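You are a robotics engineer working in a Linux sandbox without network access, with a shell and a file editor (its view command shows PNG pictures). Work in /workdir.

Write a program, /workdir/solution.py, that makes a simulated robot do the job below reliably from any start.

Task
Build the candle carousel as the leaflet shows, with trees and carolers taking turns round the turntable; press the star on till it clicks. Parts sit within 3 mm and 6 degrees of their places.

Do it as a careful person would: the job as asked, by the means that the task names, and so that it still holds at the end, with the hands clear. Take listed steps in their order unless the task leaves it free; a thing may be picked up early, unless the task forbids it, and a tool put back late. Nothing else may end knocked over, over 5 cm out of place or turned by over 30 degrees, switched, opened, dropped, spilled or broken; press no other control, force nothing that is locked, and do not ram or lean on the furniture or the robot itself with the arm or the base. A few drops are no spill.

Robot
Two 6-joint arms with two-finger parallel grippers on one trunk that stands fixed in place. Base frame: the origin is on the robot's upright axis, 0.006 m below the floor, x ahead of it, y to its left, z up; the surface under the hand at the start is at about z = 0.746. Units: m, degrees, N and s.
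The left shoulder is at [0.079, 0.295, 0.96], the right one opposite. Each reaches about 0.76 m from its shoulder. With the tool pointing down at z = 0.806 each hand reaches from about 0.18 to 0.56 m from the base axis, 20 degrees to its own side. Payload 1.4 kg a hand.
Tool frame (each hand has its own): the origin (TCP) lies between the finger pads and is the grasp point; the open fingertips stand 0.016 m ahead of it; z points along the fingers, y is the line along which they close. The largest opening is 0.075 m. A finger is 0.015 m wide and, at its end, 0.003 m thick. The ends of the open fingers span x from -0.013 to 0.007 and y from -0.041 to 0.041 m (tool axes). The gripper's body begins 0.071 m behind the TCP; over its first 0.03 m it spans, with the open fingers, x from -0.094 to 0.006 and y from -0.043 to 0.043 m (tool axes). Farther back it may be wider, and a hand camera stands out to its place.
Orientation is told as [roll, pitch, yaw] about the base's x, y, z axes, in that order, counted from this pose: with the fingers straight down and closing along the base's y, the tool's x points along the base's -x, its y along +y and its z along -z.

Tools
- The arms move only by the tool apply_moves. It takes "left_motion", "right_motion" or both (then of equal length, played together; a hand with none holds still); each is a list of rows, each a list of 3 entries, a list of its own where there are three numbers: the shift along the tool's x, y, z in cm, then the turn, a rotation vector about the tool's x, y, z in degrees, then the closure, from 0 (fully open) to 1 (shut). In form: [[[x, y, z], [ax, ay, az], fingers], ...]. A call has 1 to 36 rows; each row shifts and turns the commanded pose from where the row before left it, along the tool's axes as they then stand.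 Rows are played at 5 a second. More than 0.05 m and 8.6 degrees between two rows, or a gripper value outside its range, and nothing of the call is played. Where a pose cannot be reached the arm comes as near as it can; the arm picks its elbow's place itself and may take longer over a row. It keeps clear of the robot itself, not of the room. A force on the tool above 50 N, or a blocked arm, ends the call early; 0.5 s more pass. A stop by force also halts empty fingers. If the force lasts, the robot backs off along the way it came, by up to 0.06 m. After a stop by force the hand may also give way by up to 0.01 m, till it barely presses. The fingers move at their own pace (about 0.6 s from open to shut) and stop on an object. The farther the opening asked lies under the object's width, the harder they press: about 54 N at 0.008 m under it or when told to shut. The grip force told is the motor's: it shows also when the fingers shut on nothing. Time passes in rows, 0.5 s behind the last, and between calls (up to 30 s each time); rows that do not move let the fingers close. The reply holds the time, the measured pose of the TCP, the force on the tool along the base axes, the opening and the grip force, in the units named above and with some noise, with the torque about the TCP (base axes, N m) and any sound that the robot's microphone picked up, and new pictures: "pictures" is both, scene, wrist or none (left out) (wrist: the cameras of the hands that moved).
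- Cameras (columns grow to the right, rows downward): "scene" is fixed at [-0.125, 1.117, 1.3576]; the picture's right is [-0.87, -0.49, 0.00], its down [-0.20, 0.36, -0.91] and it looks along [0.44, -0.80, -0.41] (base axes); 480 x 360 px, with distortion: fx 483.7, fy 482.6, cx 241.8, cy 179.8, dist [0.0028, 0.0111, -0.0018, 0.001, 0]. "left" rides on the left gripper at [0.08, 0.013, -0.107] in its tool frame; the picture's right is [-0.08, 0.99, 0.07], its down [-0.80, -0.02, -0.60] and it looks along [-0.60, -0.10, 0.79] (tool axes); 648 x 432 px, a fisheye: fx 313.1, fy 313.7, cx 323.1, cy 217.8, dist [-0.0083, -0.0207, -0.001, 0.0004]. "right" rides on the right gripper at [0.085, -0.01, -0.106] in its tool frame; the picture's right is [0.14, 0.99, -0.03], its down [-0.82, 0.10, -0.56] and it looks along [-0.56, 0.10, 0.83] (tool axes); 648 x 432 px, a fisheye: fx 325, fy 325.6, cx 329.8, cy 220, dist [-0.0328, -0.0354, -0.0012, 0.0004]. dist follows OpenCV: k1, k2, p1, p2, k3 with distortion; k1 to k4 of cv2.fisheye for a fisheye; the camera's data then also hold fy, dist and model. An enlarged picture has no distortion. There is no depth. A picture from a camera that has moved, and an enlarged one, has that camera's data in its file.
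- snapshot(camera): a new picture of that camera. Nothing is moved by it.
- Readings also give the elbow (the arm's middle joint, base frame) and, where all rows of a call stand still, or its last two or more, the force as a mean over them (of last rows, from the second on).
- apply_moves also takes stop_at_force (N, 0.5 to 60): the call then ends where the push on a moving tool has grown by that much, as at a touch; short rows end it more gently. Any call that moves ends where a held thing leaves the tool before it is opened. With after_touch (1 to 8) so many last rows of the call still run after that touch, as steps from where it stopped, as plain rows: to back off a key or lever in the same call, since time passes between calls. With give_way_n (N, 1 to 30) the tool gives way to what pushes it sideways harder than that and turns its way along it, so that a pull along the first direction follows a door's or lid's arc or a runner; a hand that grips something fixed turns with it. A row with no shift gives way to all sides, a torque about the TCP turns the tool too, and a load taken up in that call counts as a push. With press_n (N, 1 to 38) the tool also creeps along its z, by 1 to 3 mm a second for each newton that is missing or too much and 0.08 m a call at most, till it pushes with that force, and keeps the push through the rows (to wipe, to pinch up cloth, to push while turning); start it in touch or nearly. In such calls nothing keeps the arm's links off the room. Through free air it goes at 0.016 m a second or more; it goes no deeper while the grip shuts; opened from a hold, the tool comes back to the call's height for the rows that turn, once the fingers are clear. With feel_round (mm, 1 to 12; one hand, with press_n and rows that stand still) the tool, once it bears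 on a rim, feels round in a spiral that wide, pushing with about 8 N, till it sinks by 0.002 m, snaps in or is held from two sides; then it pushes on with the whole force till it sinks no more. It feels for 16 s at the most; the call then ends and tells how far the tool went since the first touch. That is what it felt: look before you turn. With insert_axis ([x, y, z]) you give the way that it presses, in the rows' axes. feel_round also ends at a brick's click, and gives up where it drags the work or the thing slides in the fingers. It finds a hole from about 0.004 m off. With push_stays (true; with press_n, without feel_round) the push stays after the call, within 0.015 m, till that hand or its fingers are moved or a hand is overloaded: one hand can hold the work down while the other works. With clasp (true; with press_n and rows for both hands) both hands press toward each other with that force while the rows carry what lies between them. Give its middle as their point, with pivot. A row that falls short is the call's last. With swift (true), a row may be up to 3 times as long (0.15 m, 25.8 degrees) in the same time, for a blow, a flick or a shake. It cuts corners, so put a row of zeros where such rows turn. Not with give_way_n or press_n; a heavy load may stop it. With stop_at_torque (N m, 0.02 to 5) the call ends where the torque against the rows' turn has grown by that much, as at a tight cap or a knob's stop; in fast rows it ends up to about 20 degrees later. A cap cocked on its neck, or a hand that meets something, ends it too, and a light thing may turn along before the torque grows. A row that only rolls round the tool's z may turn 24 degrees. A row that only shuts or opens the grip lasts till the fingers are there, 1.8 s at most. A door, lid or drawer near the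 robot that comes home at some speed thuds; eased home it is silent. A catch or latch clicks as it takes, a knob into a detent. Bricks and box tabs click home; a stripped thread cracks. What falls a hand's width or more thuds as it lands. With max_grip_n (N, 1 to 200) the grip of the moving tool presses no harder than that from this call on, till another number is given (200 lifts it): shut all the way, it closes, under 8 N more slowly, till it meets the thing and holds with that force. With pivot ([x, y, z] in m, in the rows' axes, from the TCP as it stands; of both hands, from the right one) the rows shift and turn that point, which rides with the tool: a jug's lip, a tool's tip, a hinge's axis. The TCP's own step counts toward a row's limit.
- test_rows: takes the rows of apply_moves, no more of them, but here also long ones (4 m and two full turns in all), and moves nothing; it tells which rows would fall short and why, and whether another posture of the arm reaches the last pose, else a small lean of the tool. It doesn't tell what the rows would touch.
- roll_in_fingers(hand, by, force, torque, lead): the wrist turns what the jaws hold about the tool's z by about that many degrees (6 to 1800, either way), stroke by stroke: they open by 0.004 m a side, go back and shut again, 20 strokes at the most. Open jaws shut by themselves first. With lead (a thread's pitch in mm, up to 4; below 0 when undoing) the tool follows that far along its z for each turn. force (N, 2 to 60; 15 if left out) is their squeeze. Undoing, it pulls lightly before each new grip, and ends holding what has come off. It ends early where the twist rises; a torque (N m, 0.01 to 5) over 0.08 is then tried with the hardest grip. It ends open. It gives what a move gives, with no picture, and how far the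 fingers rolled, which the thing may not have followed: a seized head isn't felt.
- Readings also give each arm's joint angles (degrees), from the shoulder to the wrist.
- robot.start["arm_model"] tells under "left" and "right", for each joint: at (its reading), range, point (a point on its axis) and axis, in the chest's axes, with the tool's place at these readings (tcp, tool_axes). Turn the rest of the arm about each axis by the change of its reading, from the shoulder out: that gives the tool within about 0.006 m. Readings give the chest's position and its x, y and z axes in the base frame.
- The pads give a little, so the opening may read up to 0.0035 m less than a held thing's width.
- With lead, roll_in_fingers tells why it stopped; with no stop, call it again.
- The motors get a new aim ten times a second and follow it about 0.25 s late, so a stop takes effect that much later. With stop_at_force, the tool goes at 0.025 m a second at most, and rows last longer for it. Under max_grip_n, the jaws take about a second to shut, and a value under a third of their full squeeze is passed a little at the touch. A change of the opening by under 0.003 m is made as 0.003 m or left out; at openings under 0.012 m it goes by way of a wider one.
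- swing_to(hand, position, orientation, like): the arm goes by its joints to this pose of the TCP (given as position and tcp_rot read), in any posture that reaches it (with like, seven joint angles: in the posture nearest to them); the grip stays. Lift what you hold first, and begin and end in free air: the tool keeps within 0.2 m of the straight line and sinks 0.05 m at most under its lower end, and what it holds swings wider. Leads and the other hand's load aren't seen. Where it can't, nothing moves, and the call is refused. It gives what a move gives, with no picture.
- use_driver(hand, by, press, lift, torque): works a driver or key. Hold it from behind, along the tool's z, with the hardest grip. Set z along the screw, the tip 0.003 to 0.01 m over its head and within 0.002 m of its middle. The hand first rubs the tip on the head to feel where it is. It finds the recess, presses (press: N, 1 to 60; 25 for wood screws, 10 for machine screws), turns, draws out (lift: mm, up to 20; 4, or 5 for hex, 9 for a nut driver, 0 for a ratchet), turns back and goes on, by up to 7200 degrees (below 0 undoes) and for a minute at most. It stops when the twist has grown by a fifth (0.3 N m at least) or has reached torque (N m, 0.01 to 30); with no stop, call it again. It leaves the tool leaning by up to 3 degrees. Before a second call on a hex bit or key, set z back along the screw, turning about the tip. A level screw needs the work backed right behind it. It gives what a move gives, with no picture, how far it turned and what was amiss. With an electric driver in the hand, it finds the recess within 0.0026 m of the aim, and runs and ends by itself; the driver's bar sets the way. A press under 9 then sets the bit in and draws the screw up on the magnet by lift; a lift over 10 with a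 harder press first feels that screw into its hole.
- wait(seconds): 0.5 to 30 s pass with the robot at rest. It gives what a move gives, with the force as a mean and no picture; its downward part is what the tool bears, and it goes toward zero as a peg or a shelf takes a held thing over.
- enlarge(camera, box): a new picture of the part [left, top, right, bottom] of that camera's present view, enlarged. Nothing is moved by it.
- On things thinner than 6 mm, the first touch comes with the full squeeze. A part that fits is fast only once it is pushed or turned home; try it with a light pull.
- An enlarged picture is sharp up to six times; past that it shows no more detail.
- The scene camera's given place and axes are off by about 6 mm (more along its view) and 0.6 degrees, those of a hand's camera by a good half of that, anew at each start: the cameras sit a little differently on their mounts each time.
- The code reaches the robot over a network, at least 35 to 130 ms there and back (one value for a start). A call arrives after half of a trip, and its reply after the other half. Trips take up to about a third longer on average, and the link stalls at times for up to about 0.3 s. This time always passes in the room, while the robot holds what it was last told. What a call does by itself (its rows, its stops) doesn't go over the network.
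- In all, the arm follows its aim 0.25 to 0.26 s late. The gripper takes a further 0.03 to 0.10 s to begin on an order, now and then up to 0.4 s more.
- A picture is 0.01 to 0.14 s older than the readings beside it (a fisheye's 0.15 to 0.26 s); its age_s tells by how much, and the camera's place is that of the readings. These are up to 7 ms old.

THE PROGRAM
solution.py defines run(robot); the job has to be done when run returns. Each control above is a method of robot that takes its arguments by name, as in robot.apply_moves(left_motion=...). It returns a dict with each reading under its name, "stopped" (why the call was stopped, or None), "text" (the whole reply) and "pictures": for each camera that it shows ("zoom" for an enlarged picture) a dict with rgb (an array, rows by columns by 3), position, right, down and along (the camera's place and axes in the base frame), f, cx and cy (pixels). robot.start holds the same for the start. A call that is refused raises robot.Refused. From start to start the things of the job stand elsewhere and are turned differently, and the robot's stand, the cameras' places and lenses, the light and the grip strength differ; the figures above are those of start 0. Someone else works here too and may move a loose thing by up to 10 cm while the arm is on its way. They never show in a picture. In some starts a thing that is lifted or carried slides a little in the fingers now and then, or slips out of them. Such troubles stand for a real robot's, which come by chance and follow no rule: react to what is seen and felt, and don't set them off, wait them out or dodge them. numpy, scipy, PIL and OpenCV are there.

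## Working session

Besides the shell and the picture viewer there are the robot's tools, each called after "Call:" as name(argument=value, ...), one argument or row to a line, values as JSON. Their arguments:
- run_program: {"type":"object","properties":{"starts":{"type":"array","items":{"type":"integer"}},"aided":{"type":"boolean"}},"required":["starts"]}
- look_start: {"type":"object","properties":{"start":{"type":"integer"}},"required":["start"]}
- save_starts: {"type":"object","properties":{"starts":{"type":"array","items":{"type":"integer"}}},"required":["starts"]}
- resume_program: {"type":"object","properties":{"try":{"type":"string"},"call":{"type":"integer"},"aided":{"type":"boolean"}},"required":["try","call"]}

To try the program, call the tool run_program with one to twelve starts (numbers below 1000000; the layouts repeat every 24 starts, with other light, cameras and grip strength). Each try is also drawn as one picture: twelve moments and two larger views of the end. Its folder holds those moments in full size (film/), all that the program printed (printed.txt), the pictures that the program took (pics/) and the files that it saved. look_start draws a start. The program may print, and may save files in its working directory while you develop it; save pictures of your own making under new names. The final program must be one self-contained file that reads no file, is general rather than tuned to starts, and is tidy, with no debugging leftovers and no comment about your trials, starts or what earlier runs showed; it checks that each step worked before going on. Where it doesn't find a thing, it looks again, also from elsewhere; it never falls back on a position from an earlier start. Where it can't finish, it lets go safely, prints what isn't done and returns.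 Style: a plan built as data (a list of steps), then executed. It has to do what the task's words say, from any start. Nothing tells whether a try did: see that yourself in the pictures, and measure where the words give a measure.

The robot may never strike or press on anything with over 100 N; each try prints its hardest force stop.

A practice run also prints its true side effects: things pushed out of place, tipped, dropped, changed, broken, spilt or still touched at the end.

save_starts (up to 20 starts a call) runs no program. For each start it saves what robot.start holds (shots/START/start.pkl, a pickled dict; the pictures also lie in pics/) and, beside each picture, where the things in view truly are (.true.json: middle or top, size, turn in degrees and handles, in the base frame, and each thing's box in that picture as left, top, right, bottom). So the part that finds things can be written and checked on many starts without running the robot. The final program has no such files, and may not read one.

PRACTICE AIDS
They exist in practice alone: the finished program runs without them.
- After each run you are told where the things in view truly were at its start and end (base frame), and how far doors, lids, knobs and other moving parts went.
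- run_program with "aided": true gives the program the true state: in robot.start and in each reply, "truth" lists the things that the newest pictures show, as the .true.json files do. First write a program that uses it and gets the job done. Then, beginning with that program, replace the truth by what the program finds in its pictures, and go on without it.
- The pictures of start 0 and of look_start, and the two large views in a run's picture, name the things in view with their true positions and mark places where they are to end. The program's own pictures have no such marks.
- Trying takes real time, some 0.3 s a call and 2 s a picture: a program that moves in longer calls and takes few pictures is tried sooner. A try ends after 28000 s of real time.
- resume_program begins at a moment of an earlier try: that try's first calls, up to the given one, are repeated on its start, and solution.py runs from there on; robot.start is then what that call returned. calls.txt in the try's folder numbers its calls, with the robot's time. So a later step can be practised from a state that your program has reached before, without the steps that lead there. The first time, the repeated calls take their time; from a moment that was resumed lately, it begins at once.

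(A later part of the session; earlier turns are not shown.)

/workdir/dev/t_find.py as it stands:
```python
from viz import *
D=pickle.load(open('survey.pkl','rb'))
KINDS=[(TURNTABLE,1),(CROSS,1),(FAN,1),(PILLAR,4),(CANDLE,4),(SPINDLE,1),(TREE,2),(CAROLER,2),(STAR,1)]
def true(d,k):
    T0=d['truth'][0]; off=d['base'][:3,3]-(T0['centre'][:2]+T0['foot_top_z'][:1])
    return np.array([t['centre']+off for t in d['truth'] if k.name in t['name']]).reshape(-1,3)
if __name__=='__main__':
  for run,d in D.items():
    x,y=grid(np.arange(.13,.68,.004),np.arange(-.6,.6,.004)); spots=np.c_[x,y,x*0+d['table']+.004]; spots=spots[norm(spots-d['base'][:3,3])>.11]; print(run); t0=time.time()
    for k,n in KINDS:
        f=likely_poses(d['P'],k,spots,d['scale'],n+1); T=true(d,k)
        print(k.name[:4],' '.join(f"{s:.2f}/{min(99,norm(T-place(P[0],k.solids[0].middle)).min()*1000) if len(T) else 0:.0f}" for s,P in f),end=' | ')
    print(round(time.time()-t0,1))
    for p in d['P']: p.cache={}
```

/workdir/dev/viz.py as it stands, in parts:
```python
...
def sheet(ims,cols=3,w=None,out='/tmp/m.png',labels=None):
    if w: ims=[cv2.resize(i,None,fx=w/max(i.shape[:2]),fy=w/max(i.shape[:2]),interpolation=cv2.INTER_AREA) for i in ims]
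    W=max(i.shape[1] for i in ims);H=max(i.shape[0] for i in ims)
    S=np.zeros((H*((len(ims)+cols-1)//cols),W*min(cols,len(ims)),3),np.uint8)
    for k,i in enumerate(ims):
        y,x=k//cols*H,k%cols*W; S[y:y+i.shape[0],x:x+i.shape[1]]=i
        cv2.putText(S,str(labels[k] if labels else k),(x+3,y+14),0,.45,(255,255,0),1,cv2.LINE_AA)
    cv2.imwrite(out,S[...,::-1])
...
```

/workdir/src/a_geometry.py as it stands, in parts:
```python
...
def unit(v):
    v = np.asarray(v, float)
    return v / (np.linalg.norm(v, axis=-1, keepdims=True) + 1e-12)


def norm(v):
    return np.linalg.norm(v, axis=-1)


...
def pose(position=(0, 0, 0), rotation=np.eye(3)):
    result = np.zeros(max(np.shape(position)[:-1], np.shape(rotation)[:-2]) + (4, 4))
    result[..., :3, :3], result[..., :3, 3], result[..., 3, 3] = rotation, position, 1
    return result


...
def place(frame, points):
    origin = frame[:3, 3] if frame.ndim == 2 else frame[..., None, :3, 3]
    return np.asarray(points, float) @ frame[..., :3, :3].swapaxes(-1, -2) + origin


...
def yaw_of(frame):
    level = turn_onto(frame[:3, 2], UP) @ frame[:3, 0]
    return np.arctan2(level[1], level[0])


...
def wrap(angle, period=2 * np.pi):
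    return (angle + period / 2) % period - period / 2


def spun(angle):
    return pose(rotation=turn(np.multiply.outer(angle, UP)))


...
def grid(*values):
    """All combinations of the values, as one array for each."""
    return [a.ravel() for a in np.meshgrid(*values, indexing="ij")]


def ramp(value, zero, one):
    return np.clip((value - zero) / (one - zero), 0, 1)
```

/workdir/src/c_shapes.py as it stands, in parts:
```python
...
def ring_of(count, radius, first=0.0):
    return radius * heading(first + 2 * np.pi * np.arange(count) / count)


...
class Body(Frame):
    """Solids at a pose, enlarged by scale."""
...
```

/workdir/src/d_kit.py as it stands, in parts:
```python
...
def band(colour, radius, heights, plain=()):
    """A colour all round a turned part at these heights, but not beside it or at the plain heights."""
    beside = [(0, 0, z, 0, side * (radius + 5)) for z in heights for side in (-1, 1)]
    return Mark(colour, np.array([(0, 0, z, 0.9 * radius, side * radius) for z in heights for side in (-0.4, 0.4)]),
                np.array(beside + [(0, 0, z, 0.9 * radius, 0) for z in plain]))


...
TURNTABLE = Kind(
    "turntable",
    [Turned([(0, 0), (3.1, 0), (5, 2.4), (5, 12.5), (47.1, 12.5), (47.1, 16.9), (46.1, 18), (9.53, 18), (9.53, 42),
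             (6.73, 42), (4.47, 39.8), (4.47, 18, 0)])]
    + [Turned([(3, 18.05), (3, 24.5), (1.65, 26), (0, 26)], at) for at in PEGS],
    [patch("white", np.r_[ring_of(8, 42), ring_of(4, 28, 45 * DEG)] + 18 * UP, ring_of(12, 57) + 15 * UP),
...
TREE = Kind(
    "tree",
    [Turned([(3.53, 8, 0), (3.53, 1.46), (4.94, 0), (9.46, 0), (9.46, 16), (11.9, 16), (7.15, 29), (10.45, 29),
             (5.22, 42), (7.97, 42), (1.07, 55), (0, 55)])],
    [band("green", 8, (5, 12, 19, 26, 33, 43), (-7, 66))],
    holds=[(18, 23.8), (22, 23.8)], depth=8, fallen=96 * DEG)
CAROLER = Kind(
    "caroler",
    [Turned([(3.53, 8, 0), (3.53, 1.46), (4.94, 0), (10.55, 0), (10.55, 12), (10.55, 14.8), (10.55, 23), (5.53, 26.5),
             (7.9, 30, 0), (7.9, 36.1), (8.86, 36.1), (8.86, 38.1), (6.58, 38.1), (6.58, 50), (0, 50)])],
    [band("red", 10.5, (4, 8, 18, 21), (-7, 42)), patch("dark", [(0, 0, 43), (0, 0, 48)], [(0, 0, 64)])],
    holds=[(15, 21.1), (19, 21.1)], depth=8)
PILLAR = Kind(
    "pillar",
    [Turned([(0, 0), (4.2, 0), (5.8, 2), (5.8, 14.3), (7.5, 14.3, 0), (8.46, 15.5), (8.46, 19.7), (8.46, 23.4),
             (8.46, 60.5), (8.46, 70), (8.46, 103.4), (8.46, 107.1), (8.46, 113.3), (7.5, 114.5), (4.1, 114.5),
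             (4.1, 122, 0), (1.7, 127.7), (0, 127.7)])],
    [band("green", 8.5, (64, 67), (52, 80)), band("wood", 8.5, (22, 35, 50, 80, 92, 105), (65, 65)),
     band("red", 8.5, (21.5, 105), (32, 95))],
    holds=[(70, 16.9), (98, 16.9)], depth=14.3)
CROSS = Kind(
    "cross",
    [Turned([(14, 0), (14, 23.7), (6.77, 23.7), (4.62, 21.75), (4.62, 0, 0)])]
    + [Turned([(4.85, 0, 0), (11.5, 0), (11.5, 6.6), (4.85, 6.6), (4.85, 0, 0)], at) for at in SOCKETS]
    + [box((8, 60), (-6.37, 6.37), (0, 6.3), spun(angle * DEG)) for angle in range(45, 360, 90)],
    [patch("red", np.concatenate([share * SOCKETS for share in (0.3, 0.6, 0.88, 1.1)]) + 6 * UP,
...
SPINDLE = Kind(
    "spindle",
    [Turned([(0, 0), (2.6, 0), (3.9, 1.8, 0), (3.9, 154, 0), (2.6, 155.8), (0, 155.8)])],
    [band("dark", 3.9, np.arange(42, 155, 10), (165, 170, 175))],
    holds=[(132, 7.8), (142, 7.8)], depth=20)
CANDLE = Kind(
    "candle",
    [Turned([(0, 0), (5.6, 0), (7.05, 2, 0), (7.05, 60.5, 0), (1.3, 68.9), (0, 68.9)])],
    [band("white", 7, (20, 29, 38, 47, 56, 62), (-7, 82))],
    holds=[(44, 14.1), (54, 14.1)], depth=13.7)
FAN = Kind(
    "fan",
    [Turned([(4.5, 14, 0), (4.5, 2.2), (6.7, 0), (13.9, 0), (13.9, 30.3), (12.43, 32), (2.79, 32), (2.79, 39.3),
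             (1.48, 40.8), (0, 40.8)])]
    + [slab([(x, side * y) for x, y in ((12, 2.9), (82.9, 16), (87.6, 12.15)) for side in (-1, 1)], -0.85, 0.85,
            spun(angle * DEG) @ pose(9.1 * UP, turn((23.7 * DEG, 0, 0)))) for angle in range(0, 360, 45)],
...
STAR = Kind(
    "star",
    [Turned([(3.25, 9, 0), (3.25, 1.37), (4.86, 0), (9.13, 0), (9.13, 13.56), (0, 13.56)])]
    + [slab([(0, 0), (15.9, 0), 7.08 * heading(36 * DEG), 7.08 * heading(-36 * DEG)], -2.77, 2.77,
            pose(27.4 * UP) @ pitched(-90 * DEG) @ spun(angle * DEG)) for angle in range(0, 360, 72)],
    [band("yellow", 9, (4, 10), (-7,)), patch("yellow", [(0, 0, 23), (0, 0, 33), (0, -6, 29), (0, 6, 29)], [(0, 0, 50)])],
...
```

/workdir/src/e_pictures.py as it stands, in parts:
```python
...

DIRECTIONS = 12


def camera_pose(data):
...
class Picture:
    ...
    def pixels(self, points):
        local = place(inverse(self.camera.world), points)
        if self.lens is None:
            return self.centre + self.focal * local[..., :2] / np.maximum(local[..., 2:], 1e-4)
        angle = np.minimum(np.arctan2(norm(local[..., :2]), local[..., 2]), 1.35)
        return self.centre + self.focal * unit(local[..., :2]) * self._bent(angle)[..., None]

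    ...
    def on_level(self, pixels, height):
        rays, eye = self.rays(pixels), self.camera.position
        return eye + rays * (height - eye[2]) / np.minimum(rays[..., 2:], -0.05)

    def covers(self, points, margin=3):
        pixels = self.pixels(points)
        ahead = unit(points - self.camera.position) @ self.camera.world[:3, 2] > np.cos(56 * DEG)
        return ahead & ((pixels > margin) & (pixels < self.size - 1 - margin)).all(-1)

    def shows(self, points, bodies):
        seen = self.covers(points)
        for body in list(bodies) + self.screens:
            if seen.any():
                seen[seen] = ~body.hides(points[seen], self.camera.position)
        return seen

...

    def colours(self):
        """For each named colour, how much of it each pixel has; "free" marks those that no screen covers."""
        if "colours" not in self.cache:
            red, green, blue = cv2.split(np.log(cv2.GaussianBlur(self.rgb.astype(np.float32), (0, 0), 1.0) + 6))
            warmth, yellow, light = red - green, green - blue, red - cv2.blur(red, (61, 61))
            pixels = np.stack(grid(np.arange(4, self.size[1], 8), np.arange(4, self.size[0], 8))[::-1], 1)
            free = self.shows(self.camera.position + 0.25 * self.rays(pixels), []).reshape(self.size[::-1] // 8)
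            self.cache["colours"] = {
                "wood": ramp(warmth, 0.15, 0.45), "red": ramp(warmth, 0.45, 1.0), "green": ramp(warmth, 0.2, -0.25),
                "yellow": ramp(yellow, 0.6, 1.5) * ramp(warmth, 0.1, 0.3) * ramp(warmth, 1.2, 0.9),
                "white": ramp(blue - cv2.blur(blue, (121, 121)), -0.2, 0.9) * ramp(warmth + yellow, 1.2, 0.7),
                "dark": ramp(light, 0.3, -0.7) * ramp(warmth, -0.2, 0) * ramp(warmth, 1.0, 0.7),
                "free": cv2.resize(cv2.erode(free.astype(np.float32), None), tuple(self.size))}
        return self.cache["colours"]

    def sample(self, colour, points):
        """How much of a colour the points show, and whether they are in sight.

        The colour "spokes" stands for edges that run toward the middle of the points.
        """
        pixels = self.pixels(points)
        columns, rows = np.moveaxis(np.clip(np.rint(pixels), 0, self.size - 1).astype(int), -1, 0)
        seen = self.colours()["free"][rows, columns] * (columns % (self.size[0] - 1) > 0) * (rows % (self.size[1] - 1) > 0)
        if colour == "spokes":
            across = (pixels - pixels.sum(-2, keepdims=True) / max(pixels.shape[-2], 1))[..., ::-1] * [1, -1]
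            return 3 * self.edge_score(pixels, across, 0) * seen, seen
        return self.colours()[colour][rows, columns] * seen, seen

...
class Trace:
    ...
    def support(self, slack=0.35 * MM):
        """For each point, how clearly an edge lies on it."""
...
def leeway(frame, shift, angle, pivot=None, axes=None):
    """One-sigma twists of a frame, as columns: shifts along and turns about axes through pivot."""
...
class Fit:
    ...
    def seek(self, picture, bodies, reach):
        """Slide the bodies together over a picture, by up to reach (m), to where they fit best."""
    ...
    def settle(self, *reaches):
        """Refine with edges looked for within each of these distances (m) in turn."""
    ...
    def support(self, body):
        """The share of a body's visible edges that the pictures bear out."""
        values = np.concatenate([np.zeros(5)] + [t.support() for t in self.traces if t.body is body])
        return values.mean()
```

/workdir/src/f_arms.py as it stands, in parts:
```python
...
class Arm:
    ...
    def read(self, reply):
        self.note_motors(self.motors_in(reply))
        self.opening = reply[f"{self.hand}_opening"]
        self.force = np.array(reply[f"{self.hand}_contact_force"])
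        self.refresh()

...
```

View /tmp/m.png

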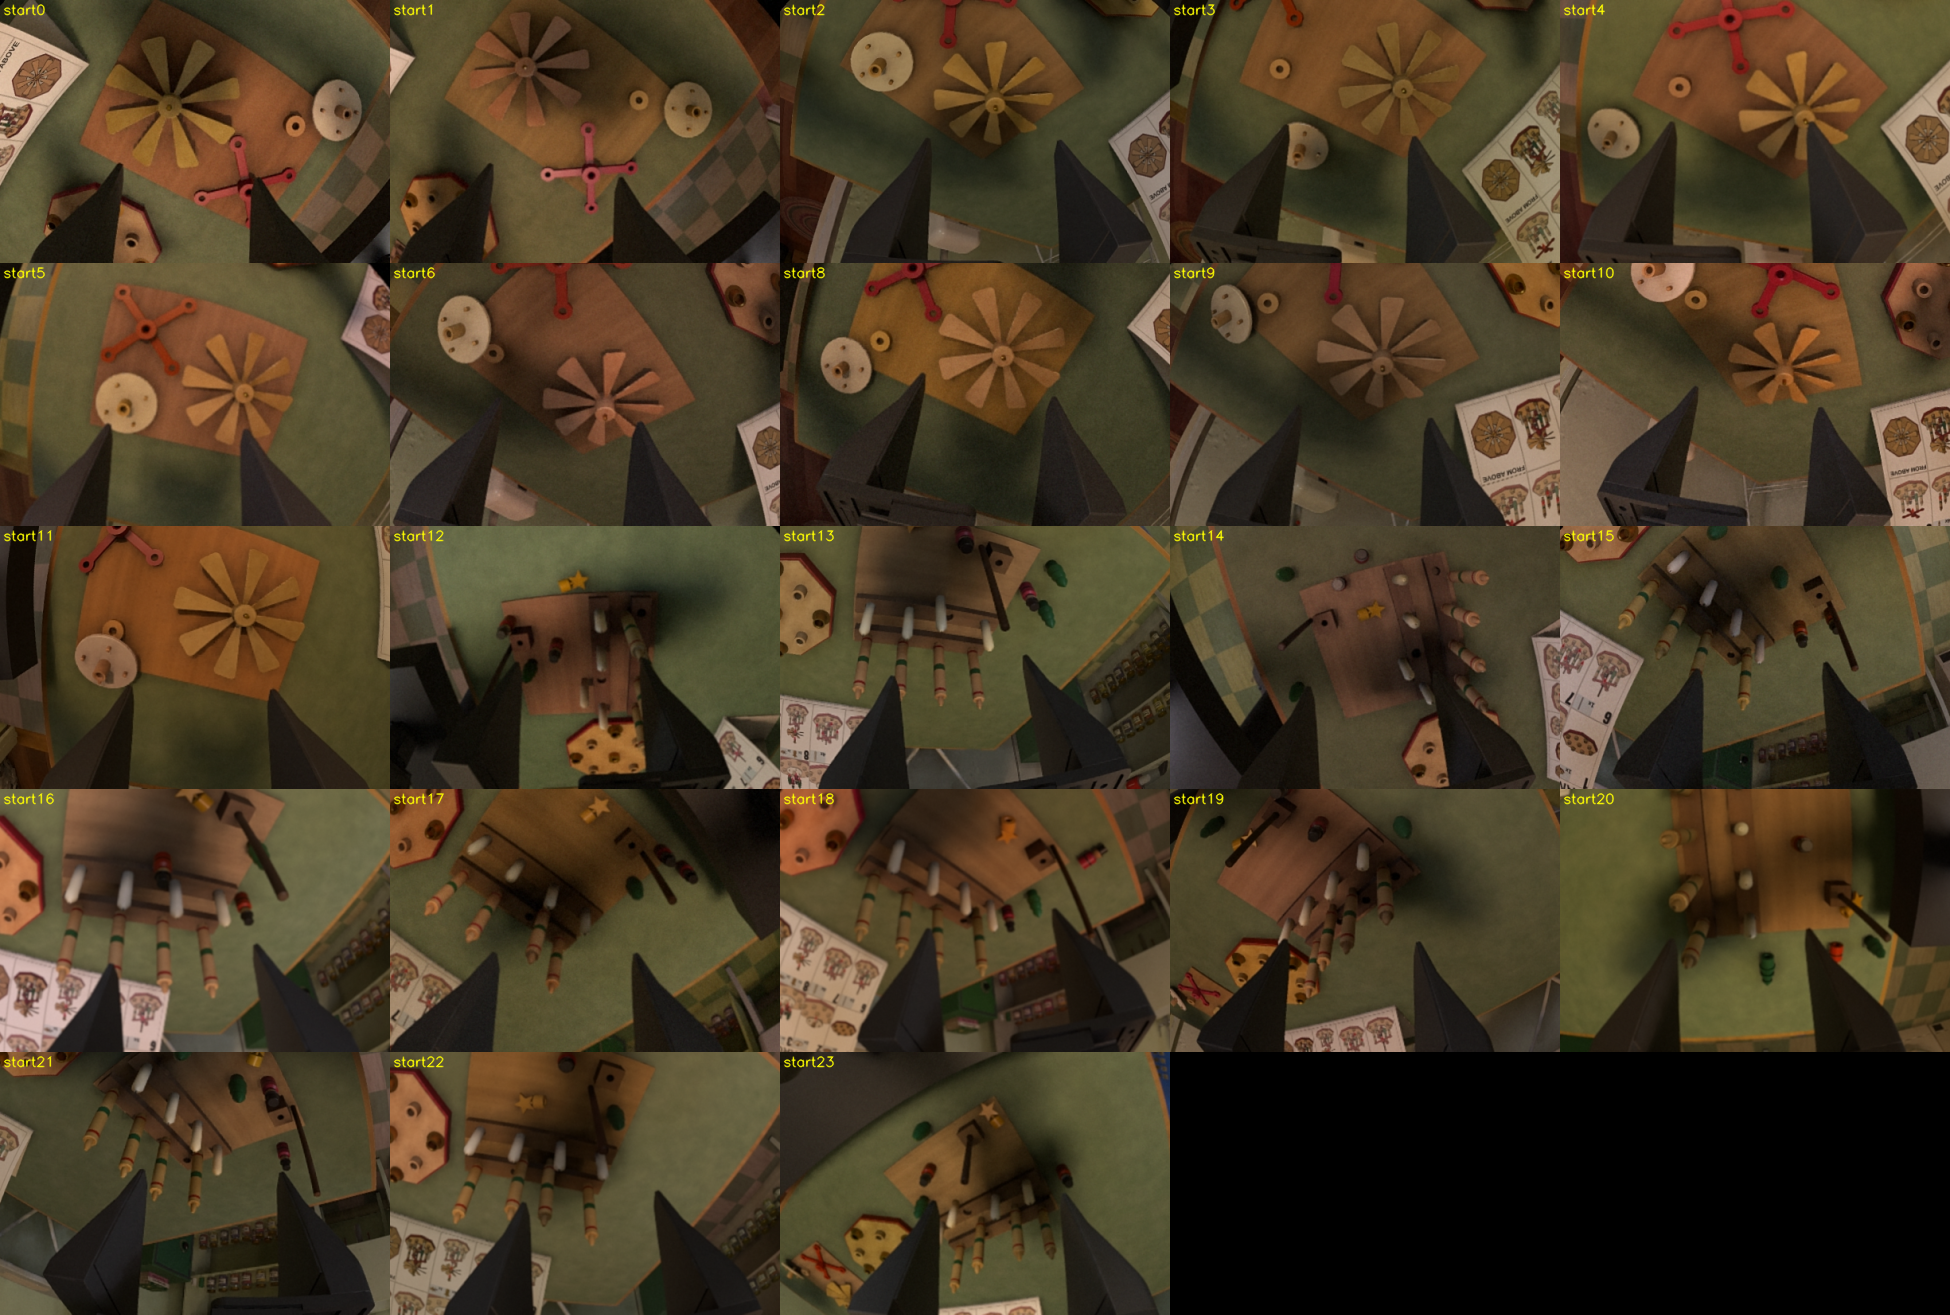

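```bash
cd /workdir/dev && cat > mk_labels.py <<'E'
from t_find import *
def true_poses(d,k):
    T0=d['truth'][0]; off=d['base'][:3,3]-(T0['centre'][:2]+T0['foot_top_z'][:1]); out=[]
    for t in d['truth']:
        if k.name in t['name']:
            c=np.array(t['centre'])+off; H=t['size'][2]
            out.append((c,t['tilt'],t['yaw'],H))
    return out
L={}
for run,d in D.items():
    L[run]=[]
    for k,n in KINDS:
        for c,tilt,yaw,H in true_poses(d,k):
            if tilt>3: continue
            for i,p in enumerate(d['P']):
                b=Body(k,k.solids,d['scale'],pose(c-UP*H/2)@spun(yaw*DEG))
                if norm(p.camera.position-c)>.55 or not p.shows(np.array([c,c-UP*H/2,c+UP*H/2]),[]).all(): continue
                f=Fit([p],[b],{b:leeway(b,(4*MM,4*MM,.5*MM),0)}).seek(p,[b],6*MM).settle(2*MM,1.5*MM)
                L[run].append((k.name,i,b.world,f.support(b),norm(b.position-c+UP*H/2),f.score))
    for p in d['P']: p.cache={}
pickle.dump(L,open('labels.pkl','wb'))
for k,n in KINDS:
    s=np.array([l[3:] for r in L.values() for l in r if l[0]==k.name])
    if len(s): print(k.name,len(s),'support',np.percentile(s[:,0],[2,10,50,90]),'err',np.percentile(s[:,1]/MM,[50,90,98]),'score',np.percentile(s[:,2],[2,10,50,90]))
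E
time python mk_labels.py
cat > stats.py <<'E'
from t_find import *
L=pickle.load(open('labels.pkl','rb'))
SP={'pillar':[('pwood',8.5,[35,50,85,95]),('pgreen',8.5,[65])],'candle':[('candle',7,[25,40,55])],'tree':[('tree',8,[10,20,33])],'caroler':[('coat',10,[6,19]),('hat',6,[45])],'spindle':[('spindle',3.9,[60,90,130])]}
FL={'turntable':('disc',ring_of(6,41)+18*UP),'cross':('cross',.6*SOCKETS+6*UP)}
S={}
for run,d in D.items():
    lg=[np.log(cv2.GaussianBlur(p.rgb.astype(np.float32),(0,0),1.0)+6) for p in d['P']]
    def add(n,i,pts):
        px=np.clip(np.rint(d['P'][i].pixels(pts)).astype(int),0,[647,431]); v=np.median(lg[i][px[:,1],px[:,0]],0); S.setdefault(n,[]).append((run,i,v))
    for i,p in enumerate(d['P']):
        pts=place(d['base'],ring_of(60,.125)); pts=np.r_[pts,place(d['base'],ring_of(60,.5))]; pts=pts[p.shows(pts,[])]
        if len(pts)>5:
            px=np.rint(p.pixels(pts)).astype(int); v=lg[i][px[:,1],px[:,0]]; w=v[:,0]-v[:,1]; S.setdefault('table',[]).append((run,i,np.median(v[w<np.percentile(w,50)],0)))
    for name,i,W,sup,*_ in L[run]:
        if sup<.35: continue
        e=d['P'][i].camera.position-W[:3,3]; e[2]=0; e=unit(e)
        for n,r,hs in SP.get(name,[]): add(n,i,W[:3,3]+(np.outer(hs,UP)+e*r*.95)*MM*d['scale'])
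        if name in FL: add(FL[name][0],i,place(W,FL[name][1]*MM*d['scale']))
        if name=='spindle': add('board',i,W[:3,3]+place(spun(wrap(yaw_of(d['base']),np.pi/2)),np.array([[.05,-.05,0],[.05,-.1,0],[.0,-.12,0],[.07,0,0],[.06,-.14,0]])))
T={(r,i):v for r,i,v in S['table']}
col=dict(table=(0,160,0),pwood=(255,160,60),pgreen=(0,255,200),candle=(255,255,255),tree=(0,255,0),coat=(255,0,0),hat=(90,90,255),spindle=(200,0,255),disc=(160,160,160),cross=(255,100,140),board=(150,100,20))
ims=[]
for mode in range(3):
    im=np.zeros((620,620,3),np.uint8)
    for g in np.arange(-1,2.1,.5): cv2.line(im,(int(200+g*200),0),(int(200+g*200),620),(50,50,50) if g else (110,110,110)); cv2.line(im,(0,int(400-g*200)),(620,int(400-g*200)),(50,50,50) if g else (110,110,110))
    for j,(n,l) in enumerate(S.items()):
        cv2.putText(im,n,(540,20+15*j),0,.45,col[n])
        for r,i,v in l:
            if mode and (r,i) not in T: continue
            u=v-(T[r,i] if mode else 0)
            cv2.circle(im,(int(200+200*(u[0]-u[1])),int(400-200*(u[1]-u[2] if mode<2 else u.mean()+.5))),2,col[n],-1)
    ims.append(im)
sheet(ims)
E
python stats.py
```

```text
turntable 40 support [0.1  0.58 0.7  0.83] err [ 8.07 11.82 12.26] score [0.05 0.15 0.39 0.55]
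cross 63 support [0.23 0.42 0.59 0.72] err [ 5.04  9.12 11.28] score [0.21 0.28 0.42 0.54]
pillar 208 support [0.35 0.46 0.6  0.67] err [ 4.22  7.9  10.32] score [0.2  0.27 0.37 0.43]
candle 254 support [0.29 0.47 0.61 0.7 ] err [3.82 6.89 8.35] score [0.25 0.36 0.51 0.63]
spindle 63 support [0.25 0.29 0.62 0.83] err [3.01 6.55 7.88] score [0.19 0.22 0.43 0.64]
tree 104 support [0.13 0.3  0.42 0.56] err [5.05 8.43 9.71] score [0.09 0.2  0.31 0.38]
caroler 117 support [0.19 0.36 0.57 0.72] err [ 5.02  8.99 10.82] score [0.12 0.22 0.38 0.54]
real	0m13.353s
user	0m13.465s
sys	0m0.416s
```

View /tmp/m.png

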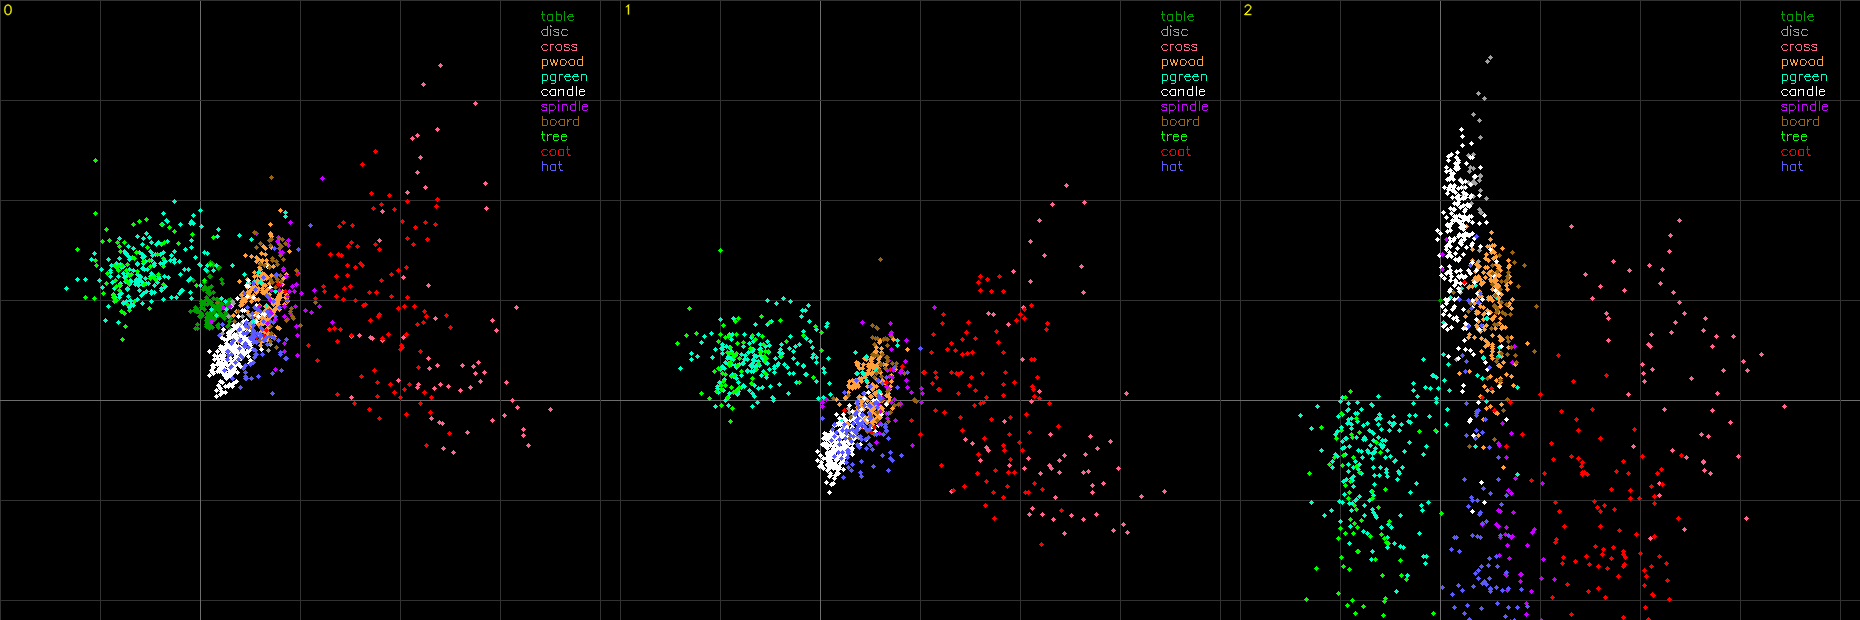

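```bash
cd /workdir/dev && cat > v4.py <<'E'
from t_find import *
ims=[];L=[]
for run,d in D.items():
    F=pose(d['base'][:3,3])@spun(wrap(yaw_of(d['base']),np.pi/2))
    x,y=np.meshgrid(np.arange(.4,-.4,-.004),np.arange(.72,-.72,-.004),indexing='ij'); pts=place(F,np.c_[x.ravel(),y.ravel(),0*x.ravel()])
    acc=[]
    for p in d['P']:
        s=p.shows(pts,[])&(norm(pts-p.camera.position)<.65); px=np.clip(np.rint(p.pixels(pts)).astype(int),0,[647,431]); v=p.rgb[px[:,1],px[:,0]].astype(float); v[~s]=np.nan; acc.append(v)
    import warnings; warnings.simplefilter('ignore')
    im=np.clip(np.nan_to_num(np.nanmedian(acc,0))*1.6,0,255).astype(np.uint8).reshape(x.shape+(3,)).copy()
    for g in (-.3,.15): im[int((.4-g)/.004),::3]=255
    for g in (-.5,.5): im[::3,int((.72-g)/.004)]=255
    ims.append(im); L.append(run[9:]+f" {wrap(yaw_of(d['base']),np.pi/2)/DEG:.0f}")
sheet(ims,cols=5,labels=L)
E
python v4.py
```

```text
(no output)
```

View /tmp/m.png

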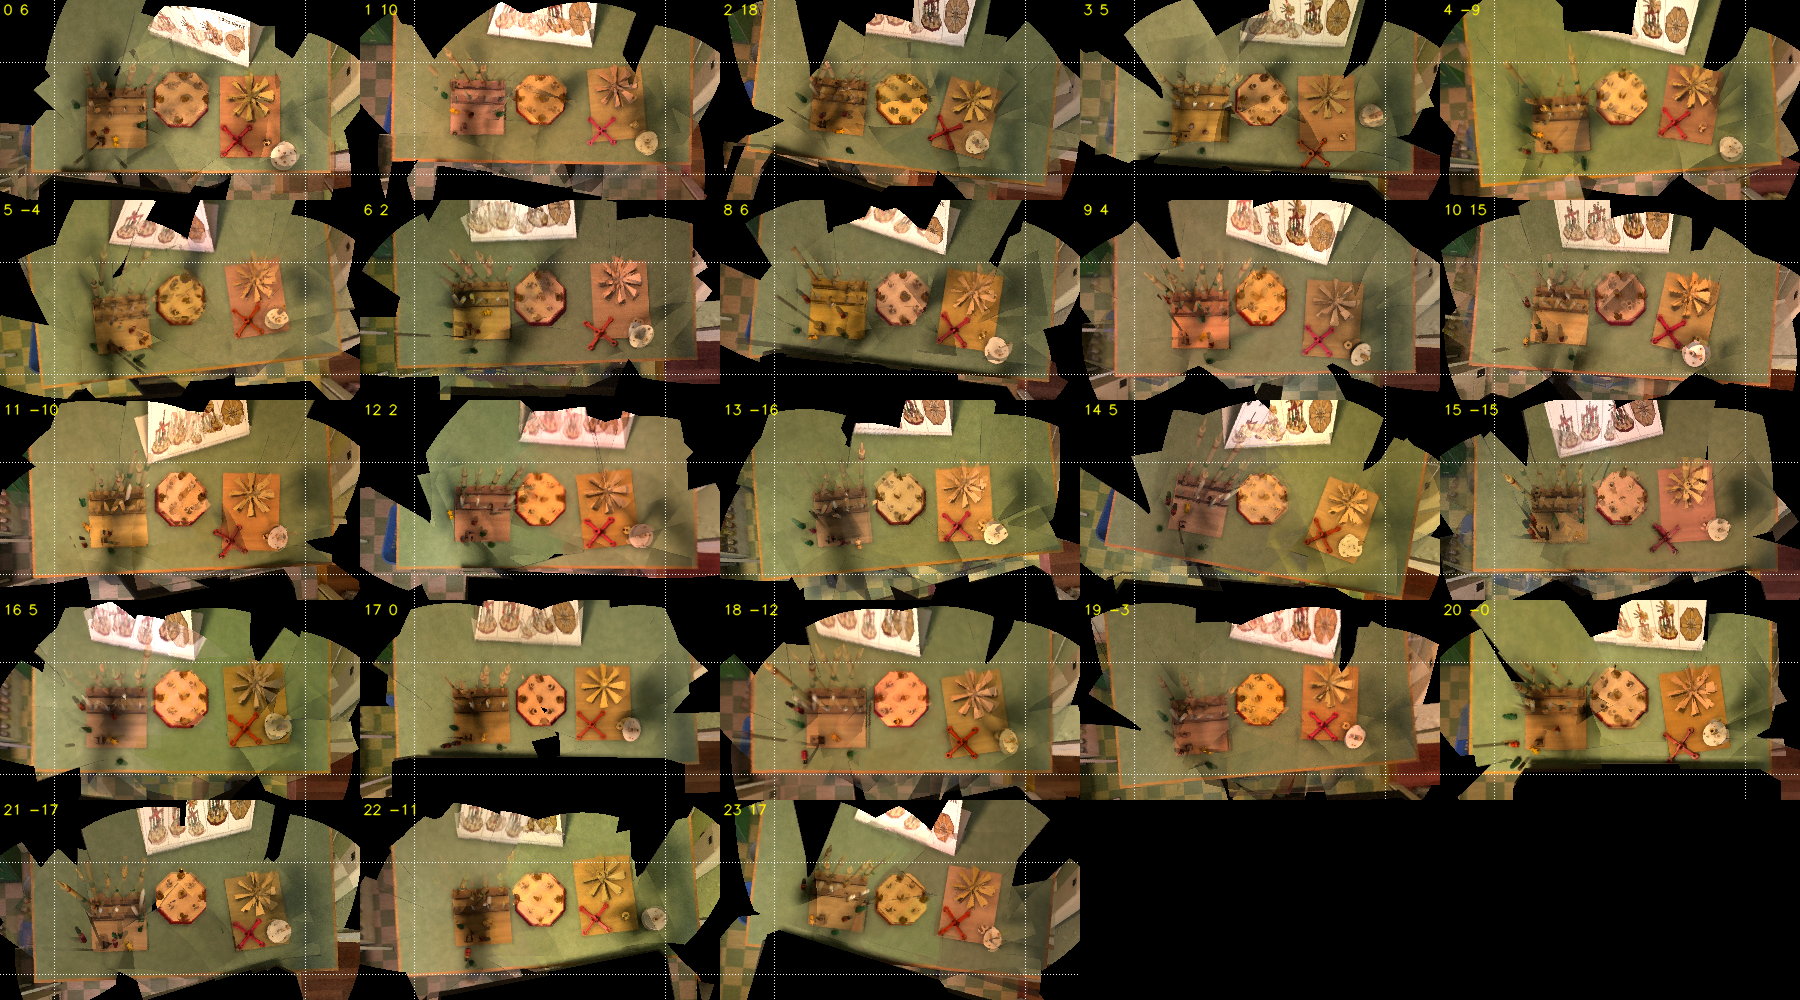

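```bash
cd /workdir && python - <<'E'
import re
s=open('src/e_pictures.py').read()
a=s.index('    def colours(self):'); b=s.index('    def sample(self')
s=s[:a]+'''    def colours(self):
        """For each named colour, how much of it each pixel has; "free" marks those that no screen covers."""
        if "colours" not in self.cache:
            pixels = np.stack(grid(np.arange(4, self.size[1], 8), np.arange(4, self.size[0], 8))[::-1], 1)
            free = self.shows(self.on_level(pixels, 0.79), []).reshape(self.size[::-1] // 8).astype(np.float32)
            red, green, blue = cv2.split(np.log(cv2.GaussianBlur(self.rgb.astype(np.float32), (0, 0), 1.0) + 6))
            hues, table = np.stack([red - green, green - blue], -1), TABLE_HUE
            for _ in range(5):
                weights = free * np.exp(-(norm(hues[4::8, 4::8] - table) / 0.08) ** 2) + 1e-9
                table = np.average(hues[4::8, 4::8], (0, 1), np.stack([weights] * 2, -1))
            warmth, yellow = np.moveaxis(hues - table, -1, 0)
            around = cv2.GaussianBlur(free * blue[4::8, 4::8], (0, 0), 6) / (cv2.GaussianBlur(free, (0, 0), 6) + 1e-6)
            light = blue - cv2.resize(around, tuple(self.size))
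            self.cache["colours"] = {
                "green": ramp(warmth, -0.02, -0.28), "red": ramp(warmth, 0.42, 0.75), "cool": ramp(warmth, 0.3, -0.1),
                "wood": ramp(warmth, 0.05, 0.2) * ramp(warmth, 0.75, 0.55), "bare": ramp(norm(hues - table), 0.2, 0.1),
                "yellow": ramp(yellow - 0.5 * np.abs(warmth - 0.35), 0, 0.8) * ramp(warmth, 0.05, 0.2),
                "white": ramp(light - yellow, 0, 0.8) * ramp(warmth, 0.5, 0.3),
                "dark": ramp(light + yellow, 0.1, -0.7) * ramp(warmth, -0.15, 0) * ramp(warmth, 0.75, 0.55),
                "free": cv2.resize(cv2.erode(free, None), tuple(self.size))}
        return self.cache["colours"]

'''+s[b:]
s=s.replace('DIRECTIONS = 12\n','DIRECTIONS = 12\nTABLE_HUE = np.array([0.04, 0.47])\n')
open('src/e_pictures.py','w').write(s)
s=open('src/d_kit.py').read()
s=s.replace('''    [band("green", 8.5, (64, 67), (52, 80)), band("wood", 8.5, (22, 35, 50, 80, 92, 105), (65, 65)),
     band("red", 8.5, (21.5, 105), (32, 95))],''','''    [band("green", 8.5, (64, 67), (48, 52, 80, 84)), band("wood", 8.5, (22, 35, 50, 80, 92, 105), (65, 65))],''')
s+='KIT = {FAN: 1, CROSS: 1, TURNTABLE: 1, PILLAR: 4, CANDLE: 4, SPINDLE: 1, TREE: 2, CAROLER: 2, STAR: 1}\n'
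open('src/d_kit.py','w').write(s)
E
cd dev && cat > v5.py <<'E'
from t_find import *
ims=[];L=[]
for run,i in (('011_start10',4),('014_start15',0),('014_start23',0),('011_start11',1)):
    p=D[run]['P'][i]; C=p.colours()
    ims.append(p.rgb); L.append(run)
    for t in (('red','green','white'),('yellow','wood','dark')):
        ims.append((np.stack([C[c]*C['free']*(.4 if c=='wood' else 1) for c in t],-1)*255).astype(np.uint8)); L.append(' '.join(t))
sheet(ims,cols=3,labels=L,w=560)
E
python v5.py
```

```text
(no output)
```

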